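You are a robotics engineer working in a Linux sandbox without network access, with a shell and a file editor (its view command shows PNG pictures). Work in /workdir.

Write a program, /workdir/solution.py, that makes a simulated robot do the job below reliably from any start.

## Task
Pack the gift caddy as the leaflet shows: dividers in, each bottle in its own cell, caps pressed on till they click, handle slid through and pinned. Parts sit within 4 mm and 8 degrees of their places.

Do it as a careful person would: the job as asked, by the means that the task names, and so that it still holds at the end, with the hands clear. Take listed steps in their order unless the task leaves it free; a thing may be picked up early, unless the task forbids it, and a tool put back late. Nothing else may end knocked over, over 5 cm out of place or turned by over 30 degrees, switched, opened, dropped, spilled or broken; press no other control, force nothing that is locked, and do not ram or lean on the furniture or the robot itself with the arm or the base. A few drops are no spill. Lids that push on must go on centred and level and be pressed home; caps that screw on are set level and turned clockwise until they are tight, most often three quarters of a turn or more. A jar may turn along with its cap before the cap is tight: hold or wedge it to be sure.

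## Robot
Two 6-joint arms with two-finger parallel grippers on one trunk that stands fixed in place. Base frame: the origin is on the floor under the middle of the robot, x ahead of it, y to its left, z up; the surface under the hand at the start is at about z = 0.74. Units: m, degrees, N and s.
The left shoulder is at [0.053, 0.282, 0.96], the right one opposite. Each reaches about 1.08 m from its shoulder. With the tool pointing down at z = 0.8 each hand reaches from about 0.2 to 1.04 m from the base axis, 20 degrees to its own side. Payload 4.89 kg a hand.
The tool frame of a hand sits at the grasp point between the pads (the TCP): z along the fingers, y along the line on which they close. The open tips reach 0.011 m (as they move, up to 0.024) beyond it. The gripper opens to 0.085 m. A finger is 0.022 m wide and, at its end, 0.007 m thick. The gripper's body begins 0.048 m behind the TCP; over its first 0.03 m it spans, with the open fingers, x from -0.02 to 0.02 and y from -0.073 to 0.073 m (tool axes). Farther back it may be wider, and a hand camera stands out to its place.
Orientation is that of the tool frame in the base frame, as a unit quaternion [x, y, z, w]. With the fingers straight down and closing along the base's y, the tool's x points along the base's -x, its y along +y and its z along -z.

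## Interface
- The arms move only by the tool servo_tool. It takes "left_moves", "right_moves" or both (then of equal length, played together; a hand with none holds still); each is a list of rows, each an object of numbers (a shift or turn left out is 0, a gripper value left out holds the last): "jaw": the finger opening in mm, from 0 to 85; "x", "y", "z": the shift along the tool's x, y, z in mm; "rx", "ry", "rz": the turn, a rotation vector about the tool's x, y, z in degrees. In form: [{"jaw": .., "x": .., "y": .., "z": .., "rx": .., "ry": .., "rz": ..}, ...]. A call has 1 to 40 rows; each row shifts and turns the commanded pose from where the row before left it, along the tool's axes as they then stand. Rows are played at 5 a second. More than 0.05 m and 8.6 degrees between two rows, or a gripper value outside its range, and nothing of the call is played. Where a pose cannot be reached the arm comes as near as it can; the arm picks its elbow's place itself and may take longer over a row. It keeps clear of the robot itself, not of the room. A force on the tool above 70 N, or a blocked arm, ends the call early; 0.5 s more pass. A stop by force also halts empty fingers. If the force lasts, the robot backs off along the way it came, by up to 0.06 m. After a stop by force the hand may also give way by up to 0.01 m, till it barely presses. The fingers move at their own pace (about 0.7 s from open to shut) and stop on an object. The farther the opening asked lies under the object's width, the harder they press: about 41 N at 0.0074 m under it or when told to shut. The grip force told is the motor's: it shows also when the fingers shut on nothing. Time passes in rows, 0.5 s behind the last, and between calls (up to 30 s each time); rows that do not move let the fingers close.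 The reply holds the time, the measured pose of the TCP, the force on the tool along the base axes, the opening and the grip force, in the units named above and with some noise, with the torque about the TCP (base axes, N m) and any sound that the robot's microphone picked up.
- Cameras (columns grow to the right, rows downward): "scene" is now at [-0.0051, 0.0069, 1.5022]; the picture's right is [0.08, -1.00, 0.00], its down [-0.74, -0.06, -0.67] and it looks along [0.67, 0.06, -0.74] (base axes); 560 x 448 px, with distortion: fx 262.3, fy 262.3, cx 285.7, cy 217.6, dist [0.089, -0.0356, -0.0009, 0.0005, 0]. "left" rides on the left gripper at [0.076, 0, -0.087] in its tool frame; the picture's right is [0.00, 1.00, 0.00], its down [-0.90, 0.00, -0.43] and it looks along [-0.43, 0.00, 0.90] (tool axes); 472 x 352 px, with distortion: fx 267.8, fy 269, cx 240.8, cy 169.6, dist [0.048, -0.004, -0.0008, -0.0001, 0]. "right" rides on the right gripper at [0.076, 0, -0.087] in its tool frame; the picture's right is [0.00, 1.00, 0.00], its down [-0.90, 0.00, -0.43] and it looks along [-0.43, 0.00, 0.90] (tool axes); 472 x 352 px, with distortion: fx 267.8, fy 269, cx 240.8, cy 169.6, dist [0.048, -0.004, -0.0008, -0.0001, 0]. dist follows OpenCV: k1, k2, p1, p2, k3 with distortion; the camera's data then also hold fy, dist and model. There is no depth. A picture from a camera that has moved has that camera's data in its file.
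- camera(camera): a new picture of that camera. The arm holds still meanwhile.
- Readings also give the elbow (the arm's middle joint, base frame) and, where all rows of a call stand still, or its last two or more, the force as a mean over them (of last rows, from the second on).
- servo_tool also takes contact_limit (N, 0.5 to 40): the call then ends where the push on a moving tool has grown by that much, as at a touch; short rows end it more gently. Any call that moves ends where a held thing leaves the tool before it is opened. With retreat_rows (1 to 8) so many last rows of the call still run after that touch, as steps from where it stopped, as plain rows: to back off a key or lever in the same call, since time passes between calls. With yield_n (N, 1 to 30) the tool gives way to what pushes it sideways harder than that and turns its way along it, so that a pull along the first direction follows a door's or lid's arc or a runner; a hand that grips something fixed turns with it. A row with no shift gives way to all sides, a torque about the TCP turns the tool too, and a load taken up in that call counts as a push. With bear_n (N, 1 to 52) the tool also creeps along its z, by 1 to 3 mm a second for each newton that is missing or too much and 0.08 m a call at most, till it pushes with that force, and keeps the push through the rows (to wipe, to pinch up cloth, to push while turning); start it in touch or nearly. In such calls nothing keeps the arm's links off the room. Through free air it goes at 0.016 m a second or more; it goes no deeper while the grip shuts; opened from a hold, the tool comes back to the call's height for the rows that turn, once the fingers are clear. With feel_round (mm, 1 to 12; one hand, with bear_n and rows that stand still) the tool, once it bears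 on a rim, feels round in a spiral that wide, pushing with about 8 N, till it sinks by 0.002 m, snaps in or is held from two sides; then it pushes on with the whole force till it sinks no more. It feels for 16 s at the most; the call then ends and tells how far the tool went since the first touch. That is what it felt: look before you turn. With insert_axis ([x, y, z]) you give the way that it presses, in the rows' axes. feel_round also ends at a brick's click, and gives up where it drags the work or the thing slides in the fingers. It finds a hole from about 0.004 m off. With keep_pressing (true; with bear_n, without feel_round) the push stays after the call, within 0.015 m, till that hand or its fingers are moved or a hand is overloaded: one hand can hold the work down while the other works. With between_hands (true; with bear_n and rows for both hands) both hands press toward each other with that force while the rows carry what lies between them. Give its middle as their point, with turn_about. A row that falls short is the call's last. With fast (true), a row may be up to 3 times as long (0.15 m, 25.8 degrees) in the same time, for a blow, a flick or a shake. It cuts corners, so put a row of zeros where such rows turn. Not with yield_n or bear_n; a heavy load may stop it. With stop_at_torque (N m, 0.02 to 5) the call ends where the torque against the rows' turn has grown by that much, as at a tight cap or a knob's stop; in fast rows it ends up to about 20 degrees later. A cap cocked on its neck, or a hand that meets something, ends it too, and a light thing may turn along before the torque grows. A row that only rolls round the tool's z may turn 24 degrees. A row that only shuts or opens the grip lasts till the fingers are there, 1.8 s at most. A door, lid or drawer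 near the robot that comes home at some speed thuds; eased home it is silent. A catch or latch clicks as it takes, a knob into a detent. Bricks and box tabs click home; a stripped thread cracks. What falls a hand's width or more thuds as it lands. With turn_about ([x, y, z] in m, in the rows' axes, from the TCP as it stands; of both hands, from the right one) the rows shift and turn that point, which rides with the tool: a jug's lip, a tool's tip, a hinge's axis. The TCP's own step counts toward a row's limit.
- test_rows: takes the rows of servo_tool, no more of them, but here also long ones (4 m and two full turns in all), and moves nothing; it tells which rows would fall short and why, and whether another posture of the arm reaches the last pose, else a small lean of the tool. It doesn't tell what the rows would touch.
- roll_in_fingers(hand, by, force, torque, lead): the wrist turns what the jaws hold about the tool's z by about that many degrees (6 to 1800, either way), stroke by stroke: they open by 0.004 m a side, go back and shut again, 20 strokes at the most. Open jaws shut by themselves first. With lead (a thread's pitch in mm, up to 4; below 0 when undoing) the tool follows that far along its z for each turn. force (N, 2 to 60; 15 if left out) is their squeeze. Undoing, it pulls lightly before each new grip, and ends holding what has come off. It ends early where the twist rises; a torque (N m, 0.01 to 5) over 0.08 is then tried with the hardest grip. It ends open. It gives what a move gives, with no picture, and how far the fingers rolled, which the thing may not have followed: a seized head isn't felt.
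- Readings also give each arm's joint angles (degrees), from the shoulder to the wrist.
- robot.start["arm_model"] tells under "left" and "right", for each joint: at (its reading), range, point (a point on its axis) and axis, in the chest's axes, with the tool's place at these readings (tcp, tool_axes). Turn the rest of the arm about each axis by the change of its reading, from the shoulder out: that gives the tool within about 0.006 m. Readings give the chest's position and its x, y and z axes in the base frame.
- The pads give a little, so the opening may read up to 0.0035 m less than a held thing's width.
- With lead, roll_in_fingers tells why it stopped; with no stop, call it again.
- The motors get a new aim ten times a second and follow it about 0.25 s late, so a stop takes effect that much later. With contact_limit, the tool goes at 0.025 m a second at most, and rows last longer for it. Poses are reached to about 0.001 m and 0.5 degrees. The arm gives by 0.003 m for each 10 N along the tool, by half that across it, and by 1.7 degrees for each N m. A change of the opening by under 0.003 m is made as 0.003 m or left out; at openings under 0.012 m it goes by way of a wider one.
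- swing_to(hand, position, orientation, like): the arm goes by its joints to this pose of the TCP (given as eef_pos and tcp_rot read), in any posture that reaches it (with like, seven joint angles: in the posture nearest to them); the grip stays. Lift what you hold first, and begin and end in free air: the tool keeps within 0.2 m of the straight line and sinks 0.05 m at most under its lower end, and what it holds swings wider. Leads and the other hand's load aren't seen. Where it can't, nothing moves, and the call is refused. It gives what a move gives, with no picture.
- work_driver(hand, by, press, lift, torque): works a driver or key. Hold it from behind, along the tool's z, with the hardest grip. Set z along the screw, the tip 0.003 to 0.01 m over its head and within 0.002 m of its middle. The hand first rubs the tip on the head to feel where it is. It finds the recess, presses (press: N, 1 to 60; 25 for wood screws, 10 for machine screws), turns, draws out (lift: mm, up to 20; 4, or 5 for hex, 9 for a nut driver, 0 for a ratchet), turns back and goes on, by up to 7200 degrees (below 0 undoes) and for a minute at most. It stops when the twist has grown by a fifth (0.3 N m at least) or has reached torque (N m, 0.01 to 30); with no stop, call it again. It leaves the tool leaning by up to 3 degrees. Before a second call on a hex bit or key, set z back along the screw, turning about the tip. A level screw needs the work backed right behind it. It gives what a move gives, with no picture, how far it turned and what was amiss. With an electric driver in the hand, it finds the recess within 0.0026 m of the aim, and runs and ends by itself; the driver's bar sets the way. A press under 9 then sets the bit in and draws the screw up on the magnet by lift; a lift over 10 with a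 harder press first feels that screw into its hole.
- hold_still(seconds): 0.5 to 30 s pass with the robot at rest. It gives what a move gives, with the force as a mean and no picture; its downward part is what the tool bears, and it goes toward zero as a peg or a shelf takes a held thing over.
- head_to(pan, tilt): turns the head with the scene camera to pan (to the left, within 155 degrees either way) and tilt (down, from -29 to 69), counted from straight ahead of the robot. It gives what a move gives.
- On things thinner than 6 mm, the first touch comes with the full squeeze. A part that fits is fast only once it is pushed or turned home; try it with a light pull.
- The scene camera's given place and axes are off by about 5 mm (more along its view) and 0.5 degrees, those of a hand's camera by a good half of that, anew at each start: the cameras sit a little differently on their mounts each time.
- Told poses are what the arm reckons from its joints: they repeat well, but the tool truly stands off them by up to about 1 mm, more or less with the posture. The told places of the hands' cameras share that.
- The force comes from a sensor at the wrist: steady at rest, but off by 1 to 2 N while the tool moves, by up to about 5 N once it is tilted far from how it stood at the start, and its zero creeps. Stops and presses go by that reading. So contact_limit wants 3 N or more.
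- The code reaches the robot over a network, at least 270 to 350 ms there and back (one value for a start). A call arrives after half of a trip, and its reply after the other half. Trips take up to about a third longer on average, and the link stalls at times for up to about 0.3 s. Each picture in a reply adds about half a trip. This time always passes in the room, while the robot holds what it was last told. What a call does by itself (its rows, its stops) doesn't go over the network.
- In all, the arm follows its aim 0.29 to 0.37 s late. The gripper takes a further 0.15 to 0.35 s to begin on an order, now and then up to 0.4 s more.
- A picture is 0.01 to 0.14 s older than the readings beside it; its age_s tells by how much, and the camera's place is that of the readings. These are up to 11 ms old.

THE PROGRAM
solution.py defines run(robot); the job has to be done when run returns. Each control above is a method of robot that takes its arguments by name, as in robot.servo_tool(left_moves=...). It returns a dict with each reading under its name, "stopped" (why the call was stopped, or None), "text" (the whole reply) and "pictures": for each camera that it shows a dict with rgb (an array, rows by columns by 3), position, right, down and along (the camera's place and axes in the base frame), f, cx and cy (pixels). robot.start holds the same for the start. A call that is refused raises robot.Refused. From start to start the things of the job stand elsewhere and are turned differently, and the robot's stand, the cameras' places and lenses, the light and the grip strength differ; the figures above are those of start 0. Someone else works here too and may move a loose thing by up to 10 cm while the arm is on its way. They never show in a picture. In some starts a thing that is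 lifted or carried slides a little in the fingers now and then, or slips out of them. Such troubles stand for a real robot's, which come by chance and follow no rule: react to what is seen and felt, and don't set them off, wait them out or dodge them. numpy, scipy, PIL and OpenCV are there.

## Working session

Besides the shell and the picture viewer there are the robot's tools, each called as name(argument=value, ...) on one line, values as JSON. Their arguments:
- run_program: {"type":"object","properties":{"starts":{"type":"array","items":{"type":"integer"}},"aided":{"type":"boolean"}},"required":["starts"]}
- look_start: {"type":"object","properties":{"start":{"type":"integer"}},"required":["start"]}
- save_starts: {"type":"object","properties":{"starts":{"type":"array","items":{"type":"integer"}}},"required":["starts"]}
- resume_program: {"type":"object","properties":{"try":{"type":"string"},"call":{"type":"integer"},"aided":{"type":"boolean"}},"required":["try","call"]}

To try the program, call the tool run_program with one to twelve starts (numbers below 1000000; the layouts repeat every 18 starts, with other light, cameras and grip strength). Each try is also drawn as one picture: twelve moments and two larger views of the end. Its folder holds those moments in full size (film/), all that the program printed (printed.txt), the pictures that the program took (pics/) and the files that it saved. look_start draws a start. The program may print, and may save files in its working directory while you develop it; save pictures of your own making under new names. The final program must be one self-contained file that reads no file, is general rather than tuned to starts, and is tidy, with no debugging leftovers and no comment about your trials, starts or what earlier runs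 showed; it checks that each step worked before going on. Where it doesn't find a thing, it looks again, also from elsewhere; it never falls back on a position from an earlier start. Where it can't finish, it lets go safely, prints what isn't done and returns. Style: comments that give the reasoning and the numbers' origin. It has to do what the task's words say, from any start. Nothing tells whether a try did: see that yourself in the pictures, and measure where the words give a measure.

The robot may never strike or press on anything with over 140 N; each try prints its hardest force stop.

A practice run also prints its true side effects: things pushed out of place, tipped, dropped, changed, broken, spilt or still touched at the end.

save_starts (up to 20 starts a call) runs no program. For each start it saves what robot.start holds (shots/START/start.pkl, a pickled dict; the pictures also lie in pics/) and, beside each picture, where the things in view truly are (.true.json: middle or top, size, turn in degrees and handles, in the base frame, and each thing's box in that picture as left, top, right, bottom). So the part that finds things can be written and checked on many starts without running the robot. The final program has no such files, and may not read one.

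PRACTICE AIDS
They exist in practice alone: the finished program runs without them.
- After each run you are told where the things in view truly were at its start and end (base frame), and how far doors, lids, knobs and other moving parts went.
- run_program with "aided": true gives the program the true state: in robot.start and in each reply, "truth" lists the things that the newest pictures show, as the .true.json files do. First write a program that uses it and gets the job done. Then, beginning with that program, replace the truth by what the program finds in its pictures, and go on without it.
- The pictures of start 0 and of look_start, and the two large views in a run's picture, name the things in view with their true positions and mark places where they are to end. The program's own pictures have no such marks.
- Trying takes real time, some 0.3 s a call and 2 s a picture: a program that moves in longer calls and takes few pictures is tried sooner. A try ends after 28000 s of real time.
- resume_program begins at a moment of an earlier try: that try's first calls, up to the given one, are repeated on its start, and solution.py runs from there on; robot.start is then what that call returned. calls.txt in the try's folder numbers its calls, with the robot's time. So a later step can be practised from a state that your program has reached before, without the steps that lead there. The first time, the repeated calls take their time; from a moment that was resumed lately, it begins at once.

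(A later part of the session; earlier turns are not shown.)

```bash
cd /workdir && sed -n 860,1300p solution.py
```

```text
        self.follow(legs, jaw)

    def follow(self, legs, jaw=None):
        # A row at rest after each leg keeps the arm from cutting the corner.
        stopped = self.play([pose for leg in legs for pose in leg + leg[-1:]], jaw, fast=True)
        if stopped:
            raise Failed(f"the {self.name} hand was stopped: {stopped}")

    def feel(self, goals, limit, step=5.0):
        """Go slowly through these goals; tells whether the push grew by `limit` on the way."""
        legs = [line(a, b, step) for a, b in zip([self.pose] + goals, goals)]
        return bool(self.play([pose for leg in legs for pose in leg], contact_limit=limit))

    def set_jaw(self, jaw):
        self.play([self.pose], jaw)

    def snap(self):
        return self.robot.camera(camera=self.name)["pictures"][self.name]

    def calibrate(self, shots):
        """Learn the camera's mount and colours from (tool pose, picture) pairs, jaws open."""
        pictures = [picture for _, picture in shots]
        self.told_mount = mean_pose([inverse(pose) @ told_pose(picture) for pose, picture in shots])
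        self.mount = find_mount(pictures, self.told_mount)
        self.gains = white_balance([View(picture, told_pose(picture)) for picture in pictures])

    def aimed(self, target, yaw, dip, distance):
        """The tool's pose for the camera to look at `target` from that side, so steeply and from so far."""
        # The camera looks 25 degrees across its own tool.
        pose = pointing_down(yaw, dip - 65.0)
        return shift(*(target - place(pose @ self.mount, (0.0, 0.0, distance)))) @ pose

    def view(self, picture):
        # The picture tells the tool's attitude with more digits than the readings.
        tool = told_pose(picture) @ inverse(self.told_mount)
        return tool, View(picture, tool @ self.mount, self.gains, [(finger_shape(self.jaw), tool)])

    def look(self):
        self.pose, view = self.view(self.snap())
        return view

    @property
    def jaw(self):
        return min(max(round(self.width), 0), 85)


# ---------------------------------------------------------------------------
# The parts, how they are held and where the leaflet puts them
# ---------------------------------------------------------------------------

class Grip:
    """A way to hold a part that is `width` across, with `point` lying `bite` behind the fingertips."""

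    def __init__(self, point, width, bite, yaw=0.0, lean=0.0, roll=0.0):
        self.width = width
        self.pose = shift(*point) @ turn(x=roll) @ pointing_down(yaw, lean) @ shift(z=bite - reach_of_tips(width))


@dataclasses.dataclass(eq=False)
class Kind:
    shape: Shape
    twins: list            # turns that leave it looking the same
    rest: np.ndarray       # how it is set down on the table
    grips: list = ()       # those with which it can be packed, the best first
    spare: list = ()       # those for moving it about
    lying: np.ndarray = None  # how it lies when it has fallen on its side
    raising: list = ()     # the grips with which it can then be stood up
    way: list = ()         # its poses, seen from the seat, from above the gables to just short of touching
    entry: list = ()       # and on from there, to where it is let go
    beyond: float = 2.5    # how much farther the hand aims, to be sure of the end
    enough: float = 4.0    # if it sticks this near to the seat, it is in
    play: float = 8.0      # how much wider the jaws open to let go
    push: float = 8.0      # N at which a push on the way in is given up
    watched: bool = False  # its own hand's camera sees it end-on, so the other must help
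    crown: tuple = None    # where a fingertip may press it home
    shows: float = 0.6     # the least share of its edges that a picture of it shows

    @property
    def inward(self):
        """The direction in which it goes home, in its own frame."""
        return unit((self.entry[-1] - self.entry[-2])[:3, 3])

    def has_heading(self, pose):
        """Whether a turn on the table would show: on a round thing that stands, it does not."""
        return self.twins is not ALL_ROUND or bool(abs(pose[2, 2]) < 0.9)


def heights(*levels):
    return [shift(z=level) for level in levels]


def corner_first(x, z, tilt):
    """A short divider whose foremost lower corner lies so far from its place."""
    return shift(44.0 + x, 0.0, z) @ turn(y=tilt) @ shift(x=-44.0)


def bite_for(depth, lean):
    """The bite with which the leaning pads, with their round corners, reach `depth` below the point."""
    angle = math.radians(abs(lean))
    return 3.5 + (depth - 3.5 - 7.5 * math.sin(angle)) / math.cos(angle)


def end_grips(end):
    """Grips near the end of a fallen divider: by its edges if it lies flat, else by its faces."""
    return ([Grip((end - 14, 0, 25), DIVIDER_HEIGHT, bite_for(1.7, lean), yaw, lean, roll)
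             for lean in (0, 20, -20) for yaw in (180, 0) for roll in (90, -90)]
            + [Grip((end - 7, 0, 41 if lean < 90 else 9), 4, 8, yaw, lean if yaw == 0 else -lean)
               for lean in range(0, 181, 20) for yaw in (0, 180)]
            + [Grip((end - 7, 0, 25), 4, 8, yaw, lean) for yaw, lean in ((0, 90), (180, -90))])


HALF_TURNS = [np.eye(4), turn(z=180.0)]
ALL_ROUND = [turn(z=yaw) for yaw in range(0, 360, 15)]
LEANS = (0, 8, -8, 16, -16, 25, -25, 35, -35)
ACROSS = (90, -90, 115, -115)

# The caddy is carried by the top of a gable.
CADDY_KIND = Kind(CADDY, [np.eye(4)], np.eye(4), play=16.0, spare=[
    Grip((end * 73.0, 0, GABLE_TOP), 10, 24, yaw, lean)
    for lean in (0, 15, -15, 30) for end in (-1, 1) for yaw in (-90, 90)])
RACK_KIND = Kind(RACK, HALF_TURNS, np.eye(4))

# The hand is wider than the room between the gables.  These grips come from a search
# for the most clearance in the shapes above: the long divider is held near one end, so
# that the camera passes over the gable, and the short ones with the hand leaning out
# over the wall, where the gables are narrow.  Held firmly, they cannot be taken right
# down, and slide the last 10 mm in their grooves.
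# The long divider has only 1 mm to spare between the gables; turned by 20 degrees, it has 4.
LONG_KIND = Kind(LONG_DIVIDER, HALF_TURNS, np.eye(4), [Grip((43, 0, 40), 4, 11, 180, 14)], end_grips(67),
                 way=[shift(z=z) @ turn(z=20) for z in (172, 85, 58)] + heights(54),
                 entry=heights(42, 15, 10), beyond=0.0, enough=20.0, play=6.0, watched=True,
                 crown=(43, 0, DIVIDER_HEIGHT), shows=0.45)
# A short one has half a millimetre between the walls: one corner goes in first and finds its wall.
SHORT_KIND = Kind(SHORT_DIVIDER, HALF_TURNS, np.eye(4), [Grip((-23, 0, 40), 4, 9, 180, 43)], end_grips(44),
                  way=[corner_first(-3, z, 10) for z in (172, 80, 57)],
                  entry=[corner_first(*step) for step in (
                      (-3, 45, 10), (0.8, 44, 10), (1, 42, 3), (0.6, 38, 0), (0.6, 15, 0), (0.6, 10, 0))],
                  beyond=0.0, enough=20.0, play=6.0, watched=True, crown=(-23, 0, DIVIDER_HEIGHT))
# A bottle or a cap that has fallen on its side is stood up with the hand leaning 45 degrees
# toward its top.  From straight above it can only be moved as it lies.
NECK_GRIPS = [Grip((0, 0, 114), 18, 11, 0, lean) for lean in LEANS]
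BOTTLE_KIND = Kind(BOTTLE, ALL_ROUND, np.eye(4), NECK_GRIPS,
                   NECK_GRIPS + [Grip((0, 0, z), width, 11, 0, lean)
                                 for z, width in ((48, 40), (25, 40), (110, 18)) for lean in ACROSS],
                   shift(-48, 0, 20) @ turn(y=90), [Grip((0, 0, 58), 40, 12, 0, lean) for lean in (45, -45)],
                   way=heights(180, 110, 105, 57), entry=heights(41, 5, 0), enough=12.0, shows=0.5)
# A cap is stood up with the camera facing its top, to see that this is not its hollow.  One that
# has fallen on its head is first laid on its side, with the hand leaning toward its foot.
# To go on, it is first held 25 mm to the far side, where it does not hide the bottle's mouth.
# It comes to rest 3 mm short of its click; caught on the mouth, it would be 15 mm short.
CAP_GRIPS = [Grip((0, 0, 14), 25, bite_for(11.5, lean), 0, lean) for lean in LEANS]
CAP_KIND = Kind(CAP, ALL_ROUND, np.eye(4), CAP_GRIPS,
                CAP_GRIPS + [Grip((0, 0, 10), 25, 7, 0, lean) for lean in ACROSS]
                + [Grip((0, 0, 7), 25, 6, 0, lean) for lean in (135, -135)],
                shift(-10, 0, 12.5) @ turn(y=90), [Grip((0, 0, 13), 25, 6, 0, 45)],
                way=[shift(25, 0, 64)] + heights(62, 24), entry=heights(12, 5, 0), enough=8.0, play=6.0,
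                crown=(0, 0, CAP_HEIGHT))
# Leaning back a little, the camera sees along the handle to the caddy.  In both gables and
# the hand at once the handle may bind; with 5 mm of its tip in the far one, it can be let go
# and pushed on.  The full caddy (13 N) would tip at 7 N.
HANDLE_KIND = Kind(HANDLE, [np.eye(4), turn(x=180.0)], shift(z=8),
                   [Grip((-91, 0, 0), 32, 3, 0, lean) for lean in (-15, -25, -5)],
                   [Grip((x, 0, 0), 16, 3.5, yaw, lean)
                    for lean in (0, 20, -20) for x in (-10, -50, 30) for yaw in (0, 180)],
                   way=[shift(-200, 0, 35), shift(x=-195), shift(x=-183)],
                   entry=[shift(x=x) for x in (-167, -5, 0)],
                   enough=27.0, push=5.0, watched=True, crown=(-100, 0, 0))
# Leaning 45 degrees, the hand takes the pin lying and sets it upright.  With the pads on the
# whole length of its head it cannot swing; held farther back, it can go in from over the gable.
# Close beside something, it can still be taken by its ends.  Its brass flanks mirror the table.
PIN_KIND = Kind(PIN, [turn(x=roll) for roll in range(0, 360, 15)], shift(z=9),
                [Grip((x, 0, 0), 18, 1, 180, 45) for x in (-13, -19)],
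                [Grip((-19, 0, 0), 18, bite_for(6.0, lean), yaw, lean)
                 for lean in (0, 20, -20, 45, -45) for yaw in (0, 180)]
                + [Grip((0, 0, 0), 52, 5, yaw) for yaw in (-90, 90)],
                way=[shift(x=x) for x in (-50, -35, -27)], entry=[shift(x=x) for x in (-11, -5, 0)],
                watched=True, crown=(-26, 0, 0), shows=0.5)


@dataclasses.dataclass(eq=False)
class Part:
    name: str
    kind: Kind
    base: "Part" = None       # the part that takes it
    seat: np.ndarray = None   # its place in that part's frame
    holder: object = None     # the hand or the part that carries it now; None is the table
    local: np.ndarray = None  # its pose in the holder's frame; None while it is not found
    tried: bool = False       # it has been taken up to be packed
    done: bool = False

    @property
    def pose(self):
        if self.holder is None or self.local is None:
            return self.local
        return None if self.holder.pose is None else self.holder.pose @ self.local

    @pose.setter
    def pose(self, pose):
        self.local = pose if self.holder is None or pose is None else inverse(self.holder.pose) @ pose

    def put(self, holder, pose):
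        self.holder = holder
        self.pose = pose

    def rides_on(self, other):
        return self is other or isinstance(self.holder, Part) and self.holder.rides_on(other)

    @property
    def body(self):
        return self.kind.shape, self.pose

    @property
    def short_by(self):
        """How far it has still to go to its seat."""
        return (inverse(self.pose) @ self.base.pose @ self.seat)[:3, 3] @ self.kind.inward

    def way_in(self, seat):
        """Its poses on the way in and through the entry."""
        way = [seat @ offset for offset in self.kind.way + self.kind.entry]
        if self.kind is BOTTLE_KIND:
            # The end cells leave 2 mm to the gables, so their bottles come in 7 mm from them.
            way[:2] = [shift(x=-0.15 * seat[0, 3]) @ pose for pose in way[:2]]
        return [self.base.pose @ pose for pose in way]


# The bottles' cells as the leaflet shows them, back row first, and the hue of each label
# as label_votes measures it.
CELLS = {"blue": (-46.0, 23.2), "green": (0.0, 23.2), "white": (46.0, 23.2),
         "purple": (-46.0, -23.2), "red": (0.0, -23.2), "yellow": (46.0, -23.2)}
HUES = {"blue": -132.0, "green": 168.0, "purple": -70.0, "red": 32.0, "yellow": 86.0}


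def surface_colours(pose, points, normals, views, others, grazing=0.3):
    """The colours at these points of a thing, wherever a view faces them more than grazing."""
    points, normals = place(pose, points), normals @ pose[:3, :3].T
    colours = [np.zeros((0, 3))]
    for view in views:
        facing = points[(unit(view.eye - points) * normals).sum(1) > grazing]
        facing = facing[view.sees(facing, others)]
        if len(facing):
            colours.append(sample(view.colour, view.project(facing)))
    return np.concatenate(colours)


def label_votes(pose, views, others):
    """For each of CELLS, the share of a bottle's label that speaks for this colour."""
    points = np.array(lathe(*[(20, z) for z in range(18, 66, 6)], sides=36))
    red, green, blue = np.log(surface_colours(pose, points, unit(points * (1, 1, 0)), views, others) + 10.0).T
    # A glaring picture makes a colour paler, but leaves its hue.  Tinted white stays under 0.2.
    chroma = (red - green) / math.sqrt(2.0) + 1j * (red + green - 2.0 * blue) / math.sqrt(6.0)
    hues, count = np.angle(chroma[np.abs(chroma) > 0.2], deg=True), len(chroma) + 20.0
    # Up to half of any label is a white panel.
    white = (len(chroma) - len(hues)) / count - 0.55
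    return [np.sum(np.abs(wrap(hues - HUES[name])) < 22.0) / count if name in HUES else white for name in CELLS]


def stands_dark(shape, pose, views, others, green=90.0):
    """Whether a divider, darker than `green`, stands here; by its edges alone, an empty slot would pass.

    In the open its wood has a green value of 50, the rack and the table one of 130 and more.
    """
    end = shape.corners[:, 0].max() - 4.0
    points = np.array(box(np.linspace(-end, end, 24), (-2, 2), range(28, 43, 3)))
    colours = surface_colours(pose, points, unit(points * (0, 1, 0)), views, others, 0.12)
    # An empty slot darkens up to 0.6 of the points, a short divider 0.75 of the long one's.
    return np.sum(colours[:, 1] < green) > 0.85 * len(colours)


def wrong_way_round(pose, view):
    """Whether a close picture shows a cap's hollow at the top of this pose, or none at its foot."""
    for end, side in ((0.0, -1), (CAP_HEIGHT, 1)):
        inner, rim = (surface_colours(pose, np.array(lathe((radius, end))), np.tile((0, 0, side), (48, 1)), [view], ())
                      for radius in (7.0, 10.8))
        if min(len(inner), len(rim)) > 30:
            # The top is as bright in its middle as at its rim; the hollow has 0.6 of that at most.
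            return (np.median(inner[:, 1]) < 0.8 * np.median(rim[:, 1])) == (side > 0)
    return False


def label_in_front(pose, views, others):
    """Whether the caddy's red label is on the -y side of this pose (None: not seen)."""
    votes = []
    for side in (-1.0, 1.0):
        points = np.array(box(range(-42, 43, 4), (side * 50.5,), range(15, 47, 4)))
        colours = surface_colours(pose, points, np.tile((0, side, 0), (len(points), 1)), views, others)
        if len(colours) > 40:
            # Green over red is about 0.45 on the label and 0.72 on the wood.
            votes.append((np.median(colours[:, 1] / (colours[:, 0] + 1.0)) - 0.6) * side)
    return sum(votes) > 0.0 if abs(sum(votes)) > 0.06 else None


# ---------------------------------------------------------------------------
# What is known about the table
# ---------------------------------------------------------------------------

class Scene:
    """The parts in the leaflet's order, where they are, and what else is in the way."""

    def __init__(self):
        self.caddy = Part("caddy", CADDY_KIND)
        self.rack = Part("rack", RACK_KIND)
        self.dividers = [Part("long divider", LONG_KIND, self.caddy, shift(z=FLOOR))] + [
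            Part("short divider", SHORT_KIND, self.caddy, shift(x, 0, FLOOR) @ turn(z=90)) for x in (-23, 23)]
        self.bottles = [Part(name + " bottle", BOTTLE_KIND, self.caddy, shift(*cell, FLOOR))
                        for name, cell in CELLS.items()]
        self.caps = [Part("cap", CAP_KIND, bottle, shift(z=BOTTLE_HEIGHT - 17.0)) for bottle in self.bottles]
        self.handle = Part("handle", HANDLE_KIND, self.caddy, shift(-1, 0, HOLE))
        self.pin = Part("pin", PIN_KIND, self.handle, shift(PIN_HOLE, 0, 12) @ turn(y=90))
        self.parts = [self.caddy, self.rack] + self.dividers + self.bottles + self.caps + [self.handle, self.pin]
        self.backdrop = np.zeros((0, 3))
        self.top = None

    def bodies(self, *ignored):
        """The (shape, pose) of each known part, but for these and what they carry."""
        return [part.body for part in self.parts
                if part.pose is not None and not any(map(part.rides_on, ignored))]

    def missing(self):
        return [part for part in self.parts if part.pose is None]

    def askew(self, part):
        """Whether this is a fallen divider."""
        return part in self.dividers and part.holder is None

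    def obstacles(self, *ignored):
        return Obstacles(np.concatenate(
            [self.backdrop] + [place(pose, shape.skin) for shape, pose in self.bodies(*ignored)]))

    @contextlib.contextmanager
    def supposing(self, poses):
        """For planning: let these parts stand at other poses (None: gone) for a while."""
        before = [(part.holder, part.local) for part in poses]
        for part, pose in poses.items():
            part.put(None, pose)
        try:
            yield
        finally:
            for part, (holder, local) in zip(poses, before):
                part.holder, part.local = holder, local

    def room_map(self, *ignored):
        """For each cell of the table, how far it is to the nearest thing or edge."""
        free = self.top.copy()
        for shape, pose in self.bodies(*ignored):
            free[Survey.footprint(shape, pose)] = False
        return ndimage.distance_transform_edt(np.pad(free, 1))[1:-1, 1:-1] * Survey.CELL

    def free_places(self, part, rest, trouble, movable=()):
        """Poses for a part to lie as `rest`, best first: little `trouble` (in mm), much room.

        Places from which `movable` parts must first be cleared come later.
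        """
        room, cleared = self.room_map(part), self.room_map(part, *movable)
        plan = np.unique(np.round(place(rest, part.kind.shape.skin)[:, :2] / 10.0), axis=0) * 10.0
        spots = np.array(box(range(460, 881, 15), range(-330, 481, 15), (0,)))[:, :2]
        found = []
        for yaw in range(-180, 180, 15) if part.kind.has_heading(rest) else [0]:
            cells = Survey.cells(spots[:, None] + plan @ turn(z=yaw)[:2, :2].T)
            cells = tuple(np.moveaxis(np.clip(cells, 0, np.array(Survey.SIZE) - 1), -1, 0))
            crowding = 45.0 - np.minimum(room[cells], 45.0)
            costs = 8.0 * crowding.max(1) + 30.0 * crowding.mean(1)
            found += [(cost + trouble(x, y, yaw), x, y, yaw)
                      for (x, y), cost, margin in zip(spots, costs, cleared[cells].min(1)) if margin > 18.0]
        for _, x, y, yaw in sorted(found):
            yield on_table(x, y, yaw) @ rest

    def fit(self, part, views, slack, frame=None, pose=None):
        """Lay a part onto its edges, beginning at `pose` or where it is believed to be."""
        with self.supposing({part: part.pose if pose is None else pose}):
            others = [other.body for other in self.parts if other is not part and other.pose is not None]
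            fit = Fit(*part.body, views, slack, others, frame)
        return fit

    def fit_on_table(self, part, views, slack, pose=None):
        """Fit a part that can only have slid and turned on what it stands on."""
        pose = part.pose if pose is None else pose
        # The same slack at the ends of a long part means less of a turn.
        yaw = min(np.degrees(slack / np.abs(part.kind.shape.bounds[:, :2]).max()), 12.0) * part.kind.has_heading(pose)
        return self.fit(part, views, (slack, slack, 0, 0, 0, yaw), shift(*pose[:3, 3]), pose)

    def fit_in_seat(self, part, views):
        """Fit a part in its place, where it may stand proud.

        Given much slack, a single picture lets it drift along the line of sight,
        so the farther fit has to be plainly better.
        """
        seat, reach = part.base.pose @ part.seat, (part.kind.enough / 2.0 + 2.0) * part.kind.inward
        near = self.fit(part, views, (2, 2, 2, 0, 0, 0), pose=seat)
        far = self.fit(part, views, np.r_[2.0 + np.abs(reach), 0, 0, 0], pose=seat @ shift(*-reach))
        return far if far.share > near.share + 0.2 / len(views) ** 2 else near

    def spot(self, survey, part, count=1, rest=None):
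        """Up to `count` places where such a part lies, carved out and then checked by its edges."""
        shape, found = part.kind.shape, []
        rest = part.kind.rest if rest is None else rest
        turns, small = part.kind.has_heading(rest), part.kind in (CAP_KIND, HANDLE_KIND, PIN_KIND)
        candidates = survey.candidates(shape, rest, range(0, 360, 6) if turns else [0], self.bodies(), small)
        # Carving does not tell a thing's ends apart, the short pin's heading only roughly,
        # and not whether a cap stands or lies.
        yaws = (0, 20, -20, 180, 160, 200) if part.kind is PIN_KIND else (0, 180)[:1 + turns]
        guesses = [turn(z=yaw) @ rest for yaw in yaws]
        if part.kind is CAP_KIND:
            guesses += [turn(z=yaw) @ CAP_KIND.lying for yaw in range(0, 180, 20)]
        for number, (score, pose) in enumerate(candidates[:count + 24]):
            if len(found) >= count and number >= count + 3:
                break
            views = survey.best_views(pose @ rest, self.bodies())
            fit = max((self.fit_on_table(part, views, 9.0, pose @ guess) for guess in guesses),
                      key=lambda fit: fit.share)
            # Clutter finds up to 0.65 of the edges and carves poorly; the part itself finds 0.7 and more.
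            worth = fit.share + score / 4.0
            if worth > 0.8 and all(apart((shape, other), (shape, fit.pose)) > 0.0 for _, other in found):
                found.append((worth, fit.pose))
        return [pose for _, pose in sorted(found, key=lambda find: -find[0])[:count]]

    def identify(self, survey):
        """Forget the parts that are no longer where they were, and search for all that are missing."""
        for part in self.parts:
            if part.holder is self.rack:
                if part.pose is None or not stands_dark(*part.body, survey.views, self.bodies(self.rack)):
                    part.put(None, None)
            elif part.holder is None and part.pose is not None:
                fit = self.fit_on_table(part, survey.best_views(part.pose, self.bodies(part)), 4.0)
                part.pose = fit.pose if fit.share > 0.6 else None
        if self.caddy.pose is None:
            for pose in self.spot(survey, self.caddy):
                front = label_in_front(pose, survey.views, self.bodies())
                if front is not None:
                    self.caddy.pose = pose if front else pose @ turn(z=180.0)
        self.read_rack(survey)
        # A part that got lost on its way in may have dropped into its place.
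        for part in self.missing():
            if part.tried and part.base.pose is not None:
                seat = part.base.pose @ part.seat
                fit = self.fit_in_seat(part, nearest_views(survey.views, seat, 8))
                # In the caddy's shade the long divider has a green value of 25, the bare wood one of 75.
                if (stands_dark(LONG_DIVIDER, seat, survey.views, self.bodies(), 50.0) if part.kind is LONG_KIND
                        else fit.share > 0.62):
                    part.put(part.base, fit.pose)
        self.find_bottles(survey, BOTTLE_KIND.rest)
        for parts in ([self.handle], self.caps, [self.pin]):
```

```bash
cd /workdir && sed -n 1300,1720p solution.py
```

```text
        for parts in ([self.handle], self.caps, [self.pin]):
            self.find(survey, parts)
        self.find_bottles(survey, BOTTLE_KIND.lying)

    def find(self, survey, parts):
        """Search for those of these like parts that are lost."""
        lost = [part for part in parts if part.local is None]
        if lost:
            for part, pose in zip(lost, self.spot(survey, lost[0], len(lost))):
                part.pose = pose

    def read_rack(self, survey):
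        """Search for the lost dividers: fallen, if the rack is known from before, and then in its slots."""
        # If only one short divider is there, it is the one whose turn has not yet come.
        lost = [divider for divider in self.dividers[:1] + self.dividers[:0:-1] if divider.local is None]
        if self.rack.pose is not None:
            for divider in lost:
                divider.pose = self.spot_fallen(survey, divider)
        self.find(survey, [self.rack])
        if self.rack.pose is not None:
            for divider, slot in itertools.product(lost, SLOTS):
                free = divider.local is None and all(other.local is not slot for other in self.dividers)
                if free and stands_dark(divider.kind.shape, self.rack.pose @ slot, survey.views,
                                        self.bodies(self.rack)):
                    divider.holder, divider.local = self.rack, slot

    def spot_fallen(self, survey, divider):
        """Where a divider lies, leans or stands outside the rack's slots, or None."""
        for middle in survey.plates(np.ptp(divider.kind.shape.corners[:, 0]), self.bodies()):
            views = survey.best_views(middle, self.bodies(), 8)
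            # Its outline is the same with the slots up or down.
            fit = max((self.fit(divider, views, (3, 3, 3, 6, 3, 3), middle,
                                middle @ turn(x=flip) @ shift(z=-DIVIDER_HEIGHT / 2)) for flip in (0, 180)),
                      key=lambda fit: fit.share)
            slotted = any(np.less(gap(self.rack.pose @ slot @ twin, fit.pose), (4.0, 6.0)).all()
                          for slot in SLOTS for twin in HALF_TURNS)
            if fit.share > 0.65 and not slotted:
                return fit.pose
        return None

    def find_bottles(self, survey, rest):
        lost = [bottle for bottle in self.bottles if bottle.local is None]
        if lost:
            poses = self.spot(survey, lost[0], len(lost), rest)
            wanted = [self.bottles.index(bottle) for bottle in lost]
            votes = np.array([label_votes(pose, survey.views, self.bodies() + [
                (BOTTLE, other) for other in poses if other is not pose]) for pose in poses]).reshape(-1, 6)
            # A label's own colour gets 0.3 and more, any other 0.05 at most.
            for row, column in zip(*linear_sum_assignment(-votes[:, wanted])):
                if votes[row, wanted[column]] > 0.15:
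                    lost[column].pose = poses[row]


class Obstacles:
    """Points on the things that a hand, its load and its arm must keep clear of."""

    FAR = 40.0          # larger gaps are not told apart
    ARM_RADIUS = 60.0
    GUARD = 130.0       # the robot itself stops an arm's middle line about this far from the other's
    TRUNK = 260.0       # and a wrist about this far from the trunk's axis

    def __init__(self, points):
        self.points, self.spines = points, []

    def add_arm(self, arm, pose, joints, loaded=True):
        """Count the other arm in, standing so."""
        links, hand = arm.kinematics.spine(joints)
        ball = self.ARM_RADIUS * unit(np.array(box(*[(-1, 0, 1)] * 3), float))
        skins = [place(pose, hand_shape(arm.jaw).skin[::3]), (links[:, None] + ball).reshape(-1, 3)]
        if arm.load and loaded:
            skins.append(place(pose @ arm.hold, arm.load.kind.shape.skin))
        self.points = np.concatenate([self.points] + skins)
        self.spines.append((links, hand))
        return self

    def gap(self, shape, pose):
        corners = place(pose, shape.bounds)
        near = self.within(corners, self.FAR)
        local = place(inverse(pose), near)
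        close = (local > shape.bounds[0] - self.FAR) & (local < shape.bounds[-1] + self.FAR)
        return shape.distance(local[close.all(1)]).min(initial=self.FAR)

    def within(self, points, reach):
        return self.points[((self.points > points.min(0) - reach) & (self.points < points.max(0) + reach)).all(1)]

    def arm_gap(self, kinematics, joints):
        links, hand = kinematics.spine(joints)
        reach = self.ARM_RADIUS + self.FAR
        gaps = [cdist(links, self.within(links, reach)).min(initial=reach) - self.ARM_RADIUS,
                links[:, 2].min() - TABLE - self.ARM_RADIUS, np.hypot(*links[-8:, :2].T).min() - self.TRUNK]
        for other_links, other_hand in self.spines:
            gaps += [cdist(np.r_[links, hand], other_links).min() - self.GUARD,
                     cdist(links, other_hand).min() - self.GUARD]
        return min(gaps)


# ---------------------------------------------------------------------------
# Getting about
# ---------------------------------------------------------------------------

class Workshop:
    """Both arms over the scene: looking round, and moving without touching anything."""

    # Poses of the left hand (x, y, z, yaw, lean) from which, with their mirror images
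    # for the right one, each spot of the table is seen from several sides.
    OUTLOOKS = ((600, 330, 1100, 0, 20), (600, 330, 1100, 90, 0), (740, 330, 1090, 90, 25),
                (830, 330, 1090, 130, 25), (780, 300, 1090, 0, -5), (700, 330, 1090, -90, 20),
                (620, 300, 1080, -70, -20))
    MIDDLE = 75.0   # y of the middle of the laid table
    HOVER = 60.0    # from this far above a grip the camera has the part in its middle
    OPENING = 16.0  # the jaws come down this much wider than the part

    def __init__(self, robot):
        self.robot = robot
        self.arms = [Arm(robot, "left"), Arm(robot, "right")]
        self.scene = Scene()
        self.setbacks = 0  # in the present step

    def move_both(self, goals):
        rows = {}
        for arm, goal in zip(self.arms, goals):
            rows[arm.name + "_moves"] = rows_through(arm.pose, line(arm.pose, goal, arm.STRIDE))
            if not arm.load:
                rows[arm.name + "_moves"][0]["jaw"] = 85.0
        count = max(map(len, rows.values())) + 1
        reply = self.robot.servo_tool(fast=True, **{
            name: moves + [{}] * (count - len(moves)) for name, moves in rows.items()})
        for arm in self.arms:
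            arm.read(reply)
        for arm in self.arms:
            arm.check_load()
        if reply["stopped"]:
            raise Failed(f"the hands were stopped: {reply['stopped']}")

    def take_views(self, ahead, outward, twist):
        """Pictures from both hands at the outlooks, which are shifted and turned by so much."""
        shots = [[(arm.start_pose, self.robot.start["pictures"][arm.name])] if arm.mount is None else []
                 for arm in self.arms]
        for x, y, z, yaw, lean in self.OUTLOOKS:
            self.move_both([shift(x + ahead, self.MIDDLE + arm.side * (y + outward - self.MIDDLE), z)
                            @ pointing_down(arm.side * (yaw + twist), lean) for arm in self.arms])
            for arm, taken in zip(self.arms, shots):
                taken.append((arm.pose, arm.snap()))
        self.move_both([self.parking(arm) for arm in self.arms])
        views = []
        for arm, taken in zip(self.arms, shots):
            if arm.mount is None:
                arm.calibrate(taken)
            for tool, view in (arm.view(picture) for _, picture in taken):
                if arm.load:
                    view.hands.append((arm.load.kind.shape, tool @ arm.hold))
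                views.append(view)
        return views

    def survey(self):
        """Look the table over from above everything on it, and from elsewhere while a part is missing."""
        scene, views = self.scene, []
        for offset in ((0, 0, 0), (-70, 0, -20), (-30, 70, 15)):
            views += self.take_views(*offset)
            survey = Survey(views)
            scene.identify(survey)
            scene.backdrop = survey.backdrop(scene.bodies())
            scene.top = survey.top(scene.bodies())
            if not scene.missing():
                break

    @staticmethod
    def parking(arm):
        return shift(450, arm.side * 490, 1080) @ pointing_down()

    def other(self, arm):
        return self.arms[1 - self.arms.index(arm)]

    def park(self, arm):
        if max(gap(arm.pose, self.parking(arm))) > 20.0:
            self.travel(arm, self.parking(arm))

    def make_room(self, arm):
        """Park the other arm; if this one bars its way, this one has to go first."""
        try:
            self.park(self.other(arm))
        except Failed:
            self.park(arm)
            self.park(self.other(arm))

    def comfort(self, arm, poses, jaw, obstacles):
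        """The least room, in mm, that the hand and the arm have at these poses.

        A degree of a joint's remaining range counts as one mm.
        """
        least = obstacles.FAR
        for pose in poses:
            least = min(least, obstacles.gap(hand_shape(jaw), pose))
            if least < 0.0:
                return least
            joints = arm.kinematics.posture(pose)
            least = min(least, arm.kinematics.margin(joints))
            if least < 0.0:
                return least
            least = min(least, obstacles.arm_gap(arm.kinematics, joints))
        return least

    def reaches(self, arm, pose, grip):
        """Whether, with the other arm parked, there is a free way to a part at this pose."""
        hover = drawn_back(pose @ grip.pose, self.HOVER)
        return bool(self.route(arm, hover, grip.width + self.OPENING, self.parking(self.other(arm))))

    def route(self, arm, goal, jaw=None, other_at=None):
        """The legs of the lowest free way up, across and down to `goal`, or None."""
        other = self.other(arm)
        stance = (other.pose, other.joints) if other_at is None else (other_at, other.kinematics.posture(other_at))
        obstacles = self.scene.obstacles(arm.load).add_arm(other, *stance)
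        bodies = [(hand_shape(max(arm.jaw, round(jaw or 0))), np.eye(4))]
        if arm.load:
            bodies.append((arm.load.kind.shape, arm.hold))

        def room(pose):
            return min(obstacles.gap(shape, pose @ local) for shape, local in bodies)

        def via(pose, height):
            """Above `pose`, and nearer to the shoulder if that is out of reach."""
            lowest = min(place(pose @ local, shape.corners)[:, 2].min() for shape, local in bodies)
            pose = raised(pose, max(TABLE + height - lowest, 0.0))
            for _ in range(8):
                joints = arm.kinematics.posture(pose)
                if joints is not None and joints[2] > 15.0:
                    break
                pose = shift(*(25.0 * unit(arm.kinematics.points[0] - pose[:3, 3])[:2])) @ pose
            return pose

        def room_along(legs):
            """Least room on the way; straight up or down, that of the end will do."""
            least, joints = obstacles.FAR, arm.joints
            for leg, allowance in zip(legs, (18.0 - room(arm.pose), 0.0, 0.0, 0.0, 18.0 - room(goal))):
                for pose in leg:
                    joints = arm.kinematics.solve(pose, joints)
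                    if arm.kinematics.margin(joints) < -3.0:
                        return -90.0
                    # The arm is drawn amply, so what passed in planning may pass here.
                    least = min(least, room(pose) + max(allowance, 0.0),
                                obstacles.arm_gap(arm.kinematics, joints) + 5.0)
                    if least < 0.0:
                        return least
            return least

        # Someone may have moved a thing, so long ways pass over the caddy's height anyway.
        near = np.linalg.norm((goal - arm.pose)[:2, 3]) < 40.0
        best = (-90.0, None)
        # Detours lead round the other arm, or back from the leaflet to where a long load can turn.
        none, aside, back = shift(), shift(y=arm.side * 200.0), shift(x=-200.0)
        detours = ((none, none), (aside, none), (back, none), (back, back), (aside, aside))
        for detour, height, long_way in itertools.product(detours, (0, 185, 230, 320)[not near:], (False, True)):
            above = [via(pose, height) for pose in (arm.pose, detour[0] @ arm.pose, detour[1] @ goal, goal)]
            ways = list(zip([arm.pose] + above, above + [goal], (False, False, long_way, False, False)))
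            least = room_along([line(a, b, 20.0, turned) for a, b, turned in ways])
            best = max(best, (least, ways), key=lambda option: option[0])
            if least > 15.0:
                break
        if best[0] < 4.0:
            return None
        return [line(a, b, arm.STRIDE, turned) for a, b, turned in best[1]
                if turned or max(gap(a, b)) > 0.01] or [[goal]]

    def travel(self, arm, goal, jaw=None):
        legs = self.route(arm, goal, jaw)
        if legs is None:
            raise Failed(f"the {arm.name} arm has no free way")
        arm.follow(legs, jaw)


# ---------------------------------------------------------------------------
# Choosing hands, grips and places
# ---------------------------------------------------------------------------

class Planner(Workshop):

    def nearest_arms(self, pose):
        return sorted((arm for arm in self.arms if not arm.load),
                      key=lambda arm: -arm.side * (pose[1, 3] - self.MIDDLE))

    def best_pick(self, arm, part, pose, grip, obstacles):
        """Of the sides from which a part at `pose` can be taken, the roomiest: (room, its pose)."""
        best, jaw = (-90.0, None), round(grip.width + self.OPENING)
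        for twin in part.kind.twins:
            tool = pose @ twin @ grip.pose
            # The fingers lean 53 degrees at most, and close within 8 of level but on a leaning divider.
            handy = tool[2, 2] < -0.6 and (abs(tool[2, 1]) < 0.14 or part in self.scene.dividers)
            if handy and place(tool, hand_shape(jaw).corners)[:, 2].min() > TABLE:
                room = self.comfort(arm, [tool, drawn_back(tool, self.HOVER)], jaw, obstacles)
                # Of equally roomy ones, that with the camera toward the robot turns the wrist least.
                best = max(best, (min(room, 20.0) - tool[0, 0], pose @ twin), key=lambda option: option[0])
        return best

    def best_seat(self, arm, part, grip, obstacles):
        """Of the ways round that a part may go in, the one with most room: (room, seat)."""
        best = (-90.0, None)
        for twin in part.kind.twins:
            poses = [pose @ grip.pose for pose in part.way_in(part.seat @ twin)[::-1]]
            if poses[0][2, 2] < -0.5:
                room = self.comfort(arm, poses, round(grip.width + part.kind.play), obstacles)
                best = max(best, (room, part.seat @ twin), key=lambda option: option[0])
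        return best

    def roomiest_seat(self, part):
        """(room, seat, arm, grip) for the best way to put a part in, wherever it comes from."""
        obstacles = self.scene.obstacles(part)
        return max((self.best_seat(arm, part, grip, obstacles) + (arm, grip)
                    for arm in self.arms for grip in part.kind.grips), key=lambda way: way[0])

    def plan(self, part, pose, room=2.0):
        """(arm, grip, pose, seat) with which a part at `pose` can be taken, with `room`, and packed; or None."""
        obstacles = self.scene.obstacles(part)
        most, best = 2.0, None
        for arm, grip in itertools.product(self.nearest_arms(pose), part.kind.grips):
            taking, turned = self.best_pick(arm, part, pose, grip, obstacles)
            if taking > max(most, room):
                seating, seat = self.best_seat(arm, part, grip, obstacles)
                if min(taking, seating) > most and self.reaches(arm, turned, grip):
                    most, best = min(taking, seating) + 0.5, (arm, grip, turned, seat)
                if most > 7.0:
                    break
        return best

    def lookouts(self, arm, part, grip):
        """Poses from which the other hand sees this one put a part in from the side, the best first."""
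        watcher = self.other(arm)
        way = part.way_in(part.seat)
        gate = way[len(part.kind.way) - 1]
        tools = [pose @ grip.pose for pose in (gate, way[-1], way[0])]
        obstacles = self.scene.obstacles(part)
        for tool in tools:
            joints = arm.kinematics.posture(tool)
            obstacles.add_arm(arm, tool, arm.joints if joints is None else joints)
        edges = place(gate, part.kind.shape.edges[:, 0])
        edges = edges[:: len(edges) // 60]
        target = (edges.mean(0) + place(self.scene.caddy.pose, (0, 0, 110))) / 2.0
        screens = self.scene.bodies(part) + [(hand_shape(arm.jaw), tools[0])]
        options = []
        for yaw, dip, distance in itertools.product(range(0, 360, 15), (25, 40), (280, 340, 400)):
            pose = watcher.aimed(target, yaw, dip, distance)
            eye = (pose @ watcher.mount)[:3, 3]
            across = abs(unit(edges.mean(0) - eye) @ tools[0][:3, 1])
            if across > 0.35:
                hidden = np.any([shape.hides(place(inverse(at), eye), place(inverse(at), edges), 1.0)
                                 for shape, at in screens], axis=0)
                options.append((across * (1.0 - hidden.mean()) * 280.0 / distance, pose))
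        for worth, pose in sorted(options, key=lambda option: -option[0]):
            # The setback may have been that the arms were in each other's way.
            if worth > 0.2 and self.comfort(watcher, [pose], 85, obstacles) > (35.0 if self.setbacks else 22.0):
                yield pose

    def serves(self, station, moved, spare=10.0):
        """Whether the rest of the job can be done with the caddy there and these parts moved."""
        scene = self.scene
        # Both arms bring bottles, so both must reach all cells with some range to spare.
        for arm, x in itertools.product(self.arms, (-GABLE_IN, GABLE_IN)):
            over = station @ shift(x, 0, 260.0) @ turn(z=-heading(station)) @ pointing_down()
            if arm.kinematics.margin(arm.kinematics.posture(over)) < spare:
                return False
        with scene.supposing({scene.caddy: station, **moved}):
            for part in [scene.pin, scene.handle] + scene.dividers[::-1]:
                # Only the dividers go in while the bottles still stand about.
                gone = scene.dividers if part in scene.dividers else scene.dividers + scene.bottles + scene.caps
                # The room between the gables is the same everywhere; all else needs some to spare.
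                obstacles = scene.obstacles(part, scene.caddy, *gone)
                with scene.supposing({scene.handle: station @ scene.handle.seat}):
                    if not part.done and self.best_seat(self.arms[0], part, part.kind.grips[0], obstacles)[0] < spare:
                        return False
        return True

    def picks(self, part):
        """(arm, grip, its pose) for each way to lift a part as it lies, the roomiest first."""
        obstacles = self.scene.obstacles(part)
        picks = [(arm, grip) + self.best_pick(arm, part, part.pose, grip, obstacles)
                 for grip in (*part.kind.raising, *part.kind.spare) for arm in self.nearest_arms(part.pose)]
        return [(arm, grip, pose) for arm, grip, room, pose in sorted(picks, key=lambda pick: -min(pick[2], 12.0))
                if room > 3.0 and self.reaches(arm, pose, grip)]

    def meeting(self, giver):
        """How a hand can pass a divider to the other: (its tool's pose, the divider's, the other's grip).

        If it is in the way of the grip for packing, the other hand takes the far end, to pass it back.
        """
        part, held, taker = giver.load, inverse(giver.hold), self.other(giver)
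        for grip, yaw, twin in itertools.product(part.kind.grips + part.kind.spare[-2:],
                                                 (0, 25, -25, 50, -50), part.kind.twins):
            # Well above the caddy, both hands lean alike, each toward its own shoulder.
            taken, pose = twin @ grip.pose, np.eye(4)
            axes = unit(np.array([taken[:3, 2] - held[:3, 2], taken[:3, 2] + held[:3, 2]]))
            pose[:3, :3] = Rotation.align_vectors([(0, giver.side, 0), (0, 0, -1)], axes)[0].as_matrix()
            pose = on_table(600.0, 0.0, yaw, 290.0) @ pose
            joints = giver.kinematics.posture(pose @ held)
            if giver.kinematics.margin(joints) > 10.0:
                obstacles = self.scene.obstacles(part).add_arm(giver, pose @ held, joints, loaded=False)
                tools = [pose @ taken, drawn_back(pose @ taken, self.HOVER)]
                if self.comfort(taker, tools, round(grip.width + self.OPENING), obstacles) > 18.0:
                    return pose @ held, pose @ twin, grip
        raise Failed(f"the hands have no room to pass the {part.name}")

    def carriers(self, part):
        """A function that tells how a part can be carried to a goal: (arm, grip, from, to) or None."""
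        picks = self.picks(part)
        if not picks:
            raise Failed(f"no hand can take the {part.name} where it is")

        def carrier(goal):
            around = self.scene.obstacles(part)
            for arm, grip, pose in picks:
                room, turned = self.best_pick(arm, part, goal, grip, around)
                if room > 6.0 and self.reaches(arm, turned, grip):
                    return arm, grip, pose, turned
            return None

        return carrier

    def choose_station(self):
        """A good place for the caddy, and the parts that stand in its way there."""
        scene = self.scene
        carrier = self.carriers(scene.caddy)
        movable = [part for part in scene.bottles + scene.caps + [scene.pin]
                   if part.pose is not None and part.holder is None]
```

```bash
cd /workdir && sed -n 1720,2020p solution.py
```

```text
                   if part.pose is not None and part.holder is None]
        shoulders = np.array([arm.kinematics.points[0, :2] for arm in self.arms])

        def trouble(x, y, yaw):
            """Handiest is the middle of the table, within 800 mm of both shoulders, the label toward them."""
            stretch = max(np.hypot(*(shoulders - (x, y)).T).max() - 800.0, 0.0)
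            return math.hypot(x - 660, y - self.MIDDLE) + 0.5 * abs(wrap(yaw + 90)) + 30.0 * stretch

        for station in scene.free_places(scene.caddy, np.eye(4), trouble, movable):
            in_the_way = {part: None for part in movable if apart((CADDY, station), part.body) < 18.0}
            if self.serves(station, in_the_way):
                with scene.supposing(in_the_way):
                    if carrier(station):
                        return station, in_the_way
        raise Failed("there is no room to work round the caddy")


# ---------------------------------------------------------------------------
# Handling the parts
# ---------------------------------------------------------------------------

class Handler(Planner):

    # -- seeing

    def see_where_it_lies(self, part, view):
        """Correct a part's place from close by; tells by how much."""
        before = part.pose
        # A divider in the rack is seen edge-on, the rack itself plainly.
        anchor = part.holder or part
        fit = self.scene.fit_on_table(anchor, [view], 8.0)
        if fit.share < anchor.kind.shows:
            anchor.pose = None
            raise Failed(f"the {anchor.name} is not where it was")
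        anchor.pose = fit.pose
        if anchor is not part:
            part.pose = self.scene.fit(part, [view], (0.5, 1.5, 0, 0, 0, 1)).pose
        if part.kind is CAP_KIND and wrong_way_round(part.pose, view):
            part.pose = part.pose @ shift(z=CAP_HEIGHT) @ turn(y=180.0)
            raise Failed("a cap lies the other way round")
        return max(gap(before, part.pose))

    def see_askew(self, arm, part):
        """Measure a divider that may be tilted in any way, from close by and from three sides."""
        other, middle, views = self.other(arm), part.pose @ shift(z=DIVIDER_HEIGHT / 2), []
        obstacles = self.scene.obstacles().add_arm(other, other.pose, other.joints)
        for dip, yaw in itertools.product((60, 35), (0, 45, -45, 90, -90, 135, -135)):
            pose = arm.aimed(middle[:3, 3], yaw, dip, 240.0)
            new = len(views) < 3 and all((pose @ arm.mount)[:3, 2] @ view.pose[:3, 2] < 0.85 for view in views)
            if new and self.comfort(arm, [pose], 85, obstacles) > 20.0 and self.route(arm, pose, 85.0):
                self.travel(arm, pose, 85.0)
                views.append(arm.look())
                views[-1].hands.append((hand_shape(other.jaw), other.pose))
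        for slack in ((4, 4, 4, 7, 5, 4), (2, 2, 2, 3, 2, 2)):
            fit = self.scene.fit(part, views, slack, middle)
            if fit.share < 0.5:
                if part.holder is None:
                    part.pose = None
                raise Failed(f"the {part.name} is not where it was")
            part.pose = fit.pose

    def caddy_in(self, view, slack):
        # Height and tilt are left a little free: they take up the arm's own errors.
        fit = self.scene.fit(self.scene.caddy, [view], (slack, slack, slack / 3, 0.4, 0.4, slack / 1.5))
        return fit if fit.share > 0.55 else None

    def views_of_caddy(self, arm, watcher, slack=6.0):
        """A picture from each hand; the caddy in both ties the second to the first."""
        caddy, views = self.scene.caddy, [arm.look()]
        fit = self.caddy_in(views[0], slack)
        if fit is None:
            raise Failed("the caddy is not where it was")
        # A mere glimpse shows that it is still there, but gets its heading wrong by half a degree.
        if fit.count > 70:
            caddy.pose = fit.pose
        if watcher:
            view = watcher.look()
            view.hands.append((hand_shape(arm.jaw), arm.pose))
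            fit = self.caddy_in(view, 6.0)
            if fit is not None:
                view.pose = caddy.pose @ inverse(fit.pose) @ view.pose
                views.append(view)
        return views

    def see_load(self, arm, views):
        """Measure how the part sits in the fingers: it can shift and swing only between the pads."""
        part, pads = arm.load, arm.pose @ shift(z=reach_of_tips(arm.jaw) - 8.0)
        give, slide = 1.0 if len(views) > 1 else 0.3, 6.0 + 3.0 * self.setbacks
        near = self.scene.fit(part, views, (give, 0.3, give, 0.15, 0.15, 0.15), pads)
        # A slide in the fingers is believed only if it fits plainly better.
        far = self.scene.fit(part, views, (slide / 2, 0.3, slide, 0.3, slide, 0.3), pads, raised(part.pose, -3.0))
        fit = far if far.share > near.share + 0.2 / len(views) else near
        if fit.share < min(part.kind.shows, 0.5):
            raise Failed(f"the {part.name} has shifted in the fingers")
        part.pose = fit.pose

    # -- taking and leaving

    def close_on(self, arm, part, grip):
        tool = part.pose @ grip.pose
        arm.move(drawn_back(tool, 32.0))
        if arm.feel([tool], 10.0):
            raise Failed(f"the fingers met something beside the {part.name}")
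        arm.set_jaw(0.0)
        # The pads give, so the opening may read up to 3.5 mm less than the width.
        if not max(grip.width - 4.0, 0.5 * grip.width) < arm.width < grip.width + 2.0:
            arm.set_jaw(grip.width + self.OPENING)
            raise Failed(f"the fingers missed the {part.name}")
        # The pads centre the part between them; along them it stays as it stood.
        miss = (inverse(tool) @ arm.pose)[:3, 3]
        arm.load, arm.grip = part, grip
        part.holder, part.local = arm, shift(-miss[0], 0.0, -miss[2]) @ inverse(grip.pose)

    def grasp(self, arm, part, grip):
        """Look at a part from close by, then take it and lift it clear."""
        self.make_room(arm)
        for _ in range(3):
            self.travel(arm, drawn_back(part.pose @ grip.pose, self.HOVER), grip.width + self.OPENING)
            if self.scene.askew(part) or self.see_where_it_lies(part, arm.look()) < 4.0:
                break
        self.close_on(arm, part, grip)
        # Even the full caddy weighs less than this limit.
        if arm.feel([raised(arm.pose, 25.0)], 18.0):
            self.release(arm, None, None)
            raise Failed(f"the {part.name} is caught on something")

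    def release(self, arm, holder, pose):
        part, arm.load = arm.load, None
        part.put(holder, pose)
        arm.set_jaw(arm.grip.width + part.kind.play)

    def put_down(self, arm, pose):
        self.travel(arm, raised(pose, 20.0) @ inverse(arm.hold))
        # If the picture is of no help, the touch will do.
        with contextlib.suppress(Failed):
            self.see_load(arm, [arm.look()])
        arm.feel([raised(pose, height) @ inverse(arm.hold) for height in (10.0, -3.0)], 4.0, 2.0)
        self.release(arm, None, pose)
        arm.move(raised(arm.pose, self.HOVER))

    def places_near(self, part, rest, trouble=lambda x, y: 0.0):
        x0, y0 = part.pose[:2, 3]
        return itertools.islice(self.scene.free_places(
            part, rest, lambda x, y, yaw: math.hypot(x - x0, y - y0) + trouble(x, y)), 1500)

    def relocate(self, part, good, places=None):
        """Carry a part to the nearest place that is `good` and that a hand can manage."""
        carrier = self.carriers(part)
        for goal in places or self.places_near(part, part.kind.rest):
            way = good(goal) and carrier(goal)
            if way:
                arm, grip, part.pose, goal = way
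                self.grasp(arm, part, grip)
                self.put_down(arm, goal)
                self.see_where_it_lies(part, arm.look())
                return
        raise Failed(f"the {part.name} cannot be brought to a better place")

    def lay_ready(self, part):
        """Unless a fallen part lies so that a hand can stand it up, lay it so."""
        obstacles = self.scene.obstacles(part)

        def room(pose):
            return max(self.best_pick(arm, part, pose, grip, obstacles)[0]
                       for arm in self.arms for grip in part.kind.raising)

        if room(part.pose) < 5.0:
            self.relocate(part, lambda pose: room(pose) > 10.0, self.places_near(part, part.kind.lying))

    def drag(self, part):
        """Draw a fallen divider 35 mm toward open table, with the shut fingertips bearing lightly on it."""
        obstacles, middle = self.scene.obstacles(part), place(part.pose, (0, 0, DIVIDER_HEIGHT / 2))
        way = max((shift(*place(twin, (17.5, 0, 0))) for twin in ALL_ROUND), key=lambda half: sum(
            obstacles.gap(part.kind.shape, moved @ part.pose) for moved in (half, half @ half)))
        for arm, twin in itertools.product(self.nearest_arms(part.pose), ALL_ROUND):
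            tool = shift(*middle) @ twin @ pointing_down() @ shift(z=-reach_of_tips(0.0))
            if self.comfort(arm, [tool, way @ way @ tool], 0, obstacles) > 3.0:
                self.make_room(arm)
                self.travel(arm, raised(tool, 40.0), 0.0)
                arm.feel([tool], 4.0, 2.0)
                arm.play(line(arm.pose, way @ way @ arm.pose, 3.0), bear_n=4.0)
                arm.move(raised(arm.pose, self.HOVER))
                return

    def pick_up_fallen(self, part):
        """Take a divider in any way that it can be taken."""
        picks = self.picks(part)
        if not picks:
            self.drag(part)
            part.put(None, None)
            raise Failed(f"the {part.name} lay where no hand can take it")
        arm, grip, part.pose = picks[0]
        self.grasp(arm, part, grip)

    def hand_over(self, giver):
        part, taker = giver.load, self.other(giver)
        tool, pose, grip = self.meeting(giver)
        part.local = inverse(tool) @ pose
        self.make_room(giver)
        self.travel(giver, tool)
        self.see_askew(taker, part)
        # The room between the hands was planned with 18 mm to spare: 4 degrees at the wrist.
        if max(gap(pose, part.pose)) > 4.0:
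            return
        self.travel(taker, drawn_back(part.pose @ grip.pose, self.HOVER), grip.width + self.OPENING)
        self.close_on(taker, part, grip)
        giver.load = None
        giver.set_jaw(giver.grip.width + self.OPENING)
        giver.move(giver.pose @ shift(z=-self.HOVER))

    def set_aside(self, arm):
        """Put the load on the table, away from the caddy: someone may have moved that by 100 mm."""
        part, caddy = arm.load, self.scene.caddy
        obstacles = self.scene.obstacles(part)

        def nearness(x, y):
            if part is caddy or caddy.pose is None:
                return 0.0
            return 4.0 * max(300.0 - math.dist((x, y), caddy.pose[:2, 3]), 0.0)

        # A fallen part that is held from the side cannot be stood up in that grip.
        rest = part.kind.lying if part.kind.raising and arm.grip.pose[2, 2] > -0.5 else part.kind.rest
        for goal in self.places_near(part, rest, nearness):
            room, goal = self.best_pick(arm, part, goal, arm.grip, obstacles)
            if room > 8.0 and self.route(arm, raised(goal, 20.0) @ inverse(arm.hold)):
                self.put_down(arm, goal)
                return
        raise Failed(f"there is no place for the {part.name}")

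    def settle_caddy(self):
        """Unless the hands have room round the caddy as it stands, bring it to where they have."""
        scene = self.scene
        if scene.caddy.pose is None:
            raise Failed("the caddy is not to be seen")
        if self.serves(scene.caddy.pose, {}, 6.0):
            return
        station, in_the_way = self.choose_station()
        for part in list(in_the_way):
            self.relocate(part, lambda pose: apart((CADDY, station), (part.kind.shape, pose)) > 40.0
                          and self.serves(station, {**in_the_way, part: pose}))
            del in_the_way[part]
        self.relocate(scene.caddy, lambda pose: True, [station])

    # -- packing

    def post_watcher(self, arm, part, grip):
        """Bring the other hand's camera round to the side, if it is needed and has room."""
        watcher = self.other(arm)
        if part.kind.watched:
            for pose in itertools.islice(self.lookouts(arm, part, grip), 6):
                with contextlib.suppress(Failed):
                    self.travel(watcher, pose, 85.0)
                    return watcher
            self.park(watcher)
        return None

    def align(self, arm, watcher, slack):
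        """Look at the load and at what takes it; gives the tool's poses on the way in."""
        part, scene = arm.load, self.scene
        views = self.views_of_caddy(arm, watcher, slack)
        if part.base is not scene.caddy:
            fit = scene.fit(part.base, views, (2, 2, 0.5, 0, 0, 0))
            # If hardly any of it is in sight, it is where it was measured when it went in.
            if fit.expected > 25:
                if fit.share < 0.5:
                    raise Failed(f"the {part.base.name} is not in its place")
                part.base.pose = fit.pose
        self.see_load(arm, views)
        tools = [pose @ inverse(arm.hold) for pose in part.way_in(part.seat)]
        obstacles = scene.obstacles(part)
        if min(obstacles.gap(hand_shape(arm.jaw), tool) for tool in tools) < 0.0:
            raise Failed(f"the hand has no room to put the {part.name} in")
        return tools

    def push_home(self, arm, tools, search):
        """Slide the load from the gate through its entry; tells whether it got in."""
        part = arm.load
        inward = unit((tools[-1] - tools[-2])[:3, 3])
        tools = tools[:-1] + [shift(*(part.kind.beyond * inward)) @ tools[-1]]
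        # Slowly where it enters and where it ends, so that a stop comes in time.
        steps = [3.0] + [2.0] * (len(tools) - 3) + [5.0, 2.0]
        poses = [pose for a, b, step in zip([arm.pose] + tools, tools, steps) for pose in line(a, b, step)]
        for _ in range(5):
            before = part.short_by
            stopped = arm.play(poses, contact_limit=part.kind.push)
            if not stopped or part.short_by < 3.0:
                break
            poses = poses[min(range(len(poses)), key=lambda k: sum(gap(poses[k], arm.pose))):]
            # A mere graze lets it go on at the next push.
            if part.short_by > before - 1.5:
                if not search:
                    break
                search, start = False, arm.pose
                arm.play([arm.pose] * 2, bear_n=10.0, feel_round=4.0,
                         insert_axis=(inward @ arm.pose[:3, :3]).tolist())
                moved = (arm.pose - start)[:3, 3]
                poses = [shift(*(moved - inward * (moved @ inward))) @ pose for pose in poses
                         if (pose - arm.pose)[:3, 3] @ inward > 0.0] or [arm.pose]
        # Far beyond its seat, it has gone past the hole.
        return -8.0 < part.short_by < part.kind.enough
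```

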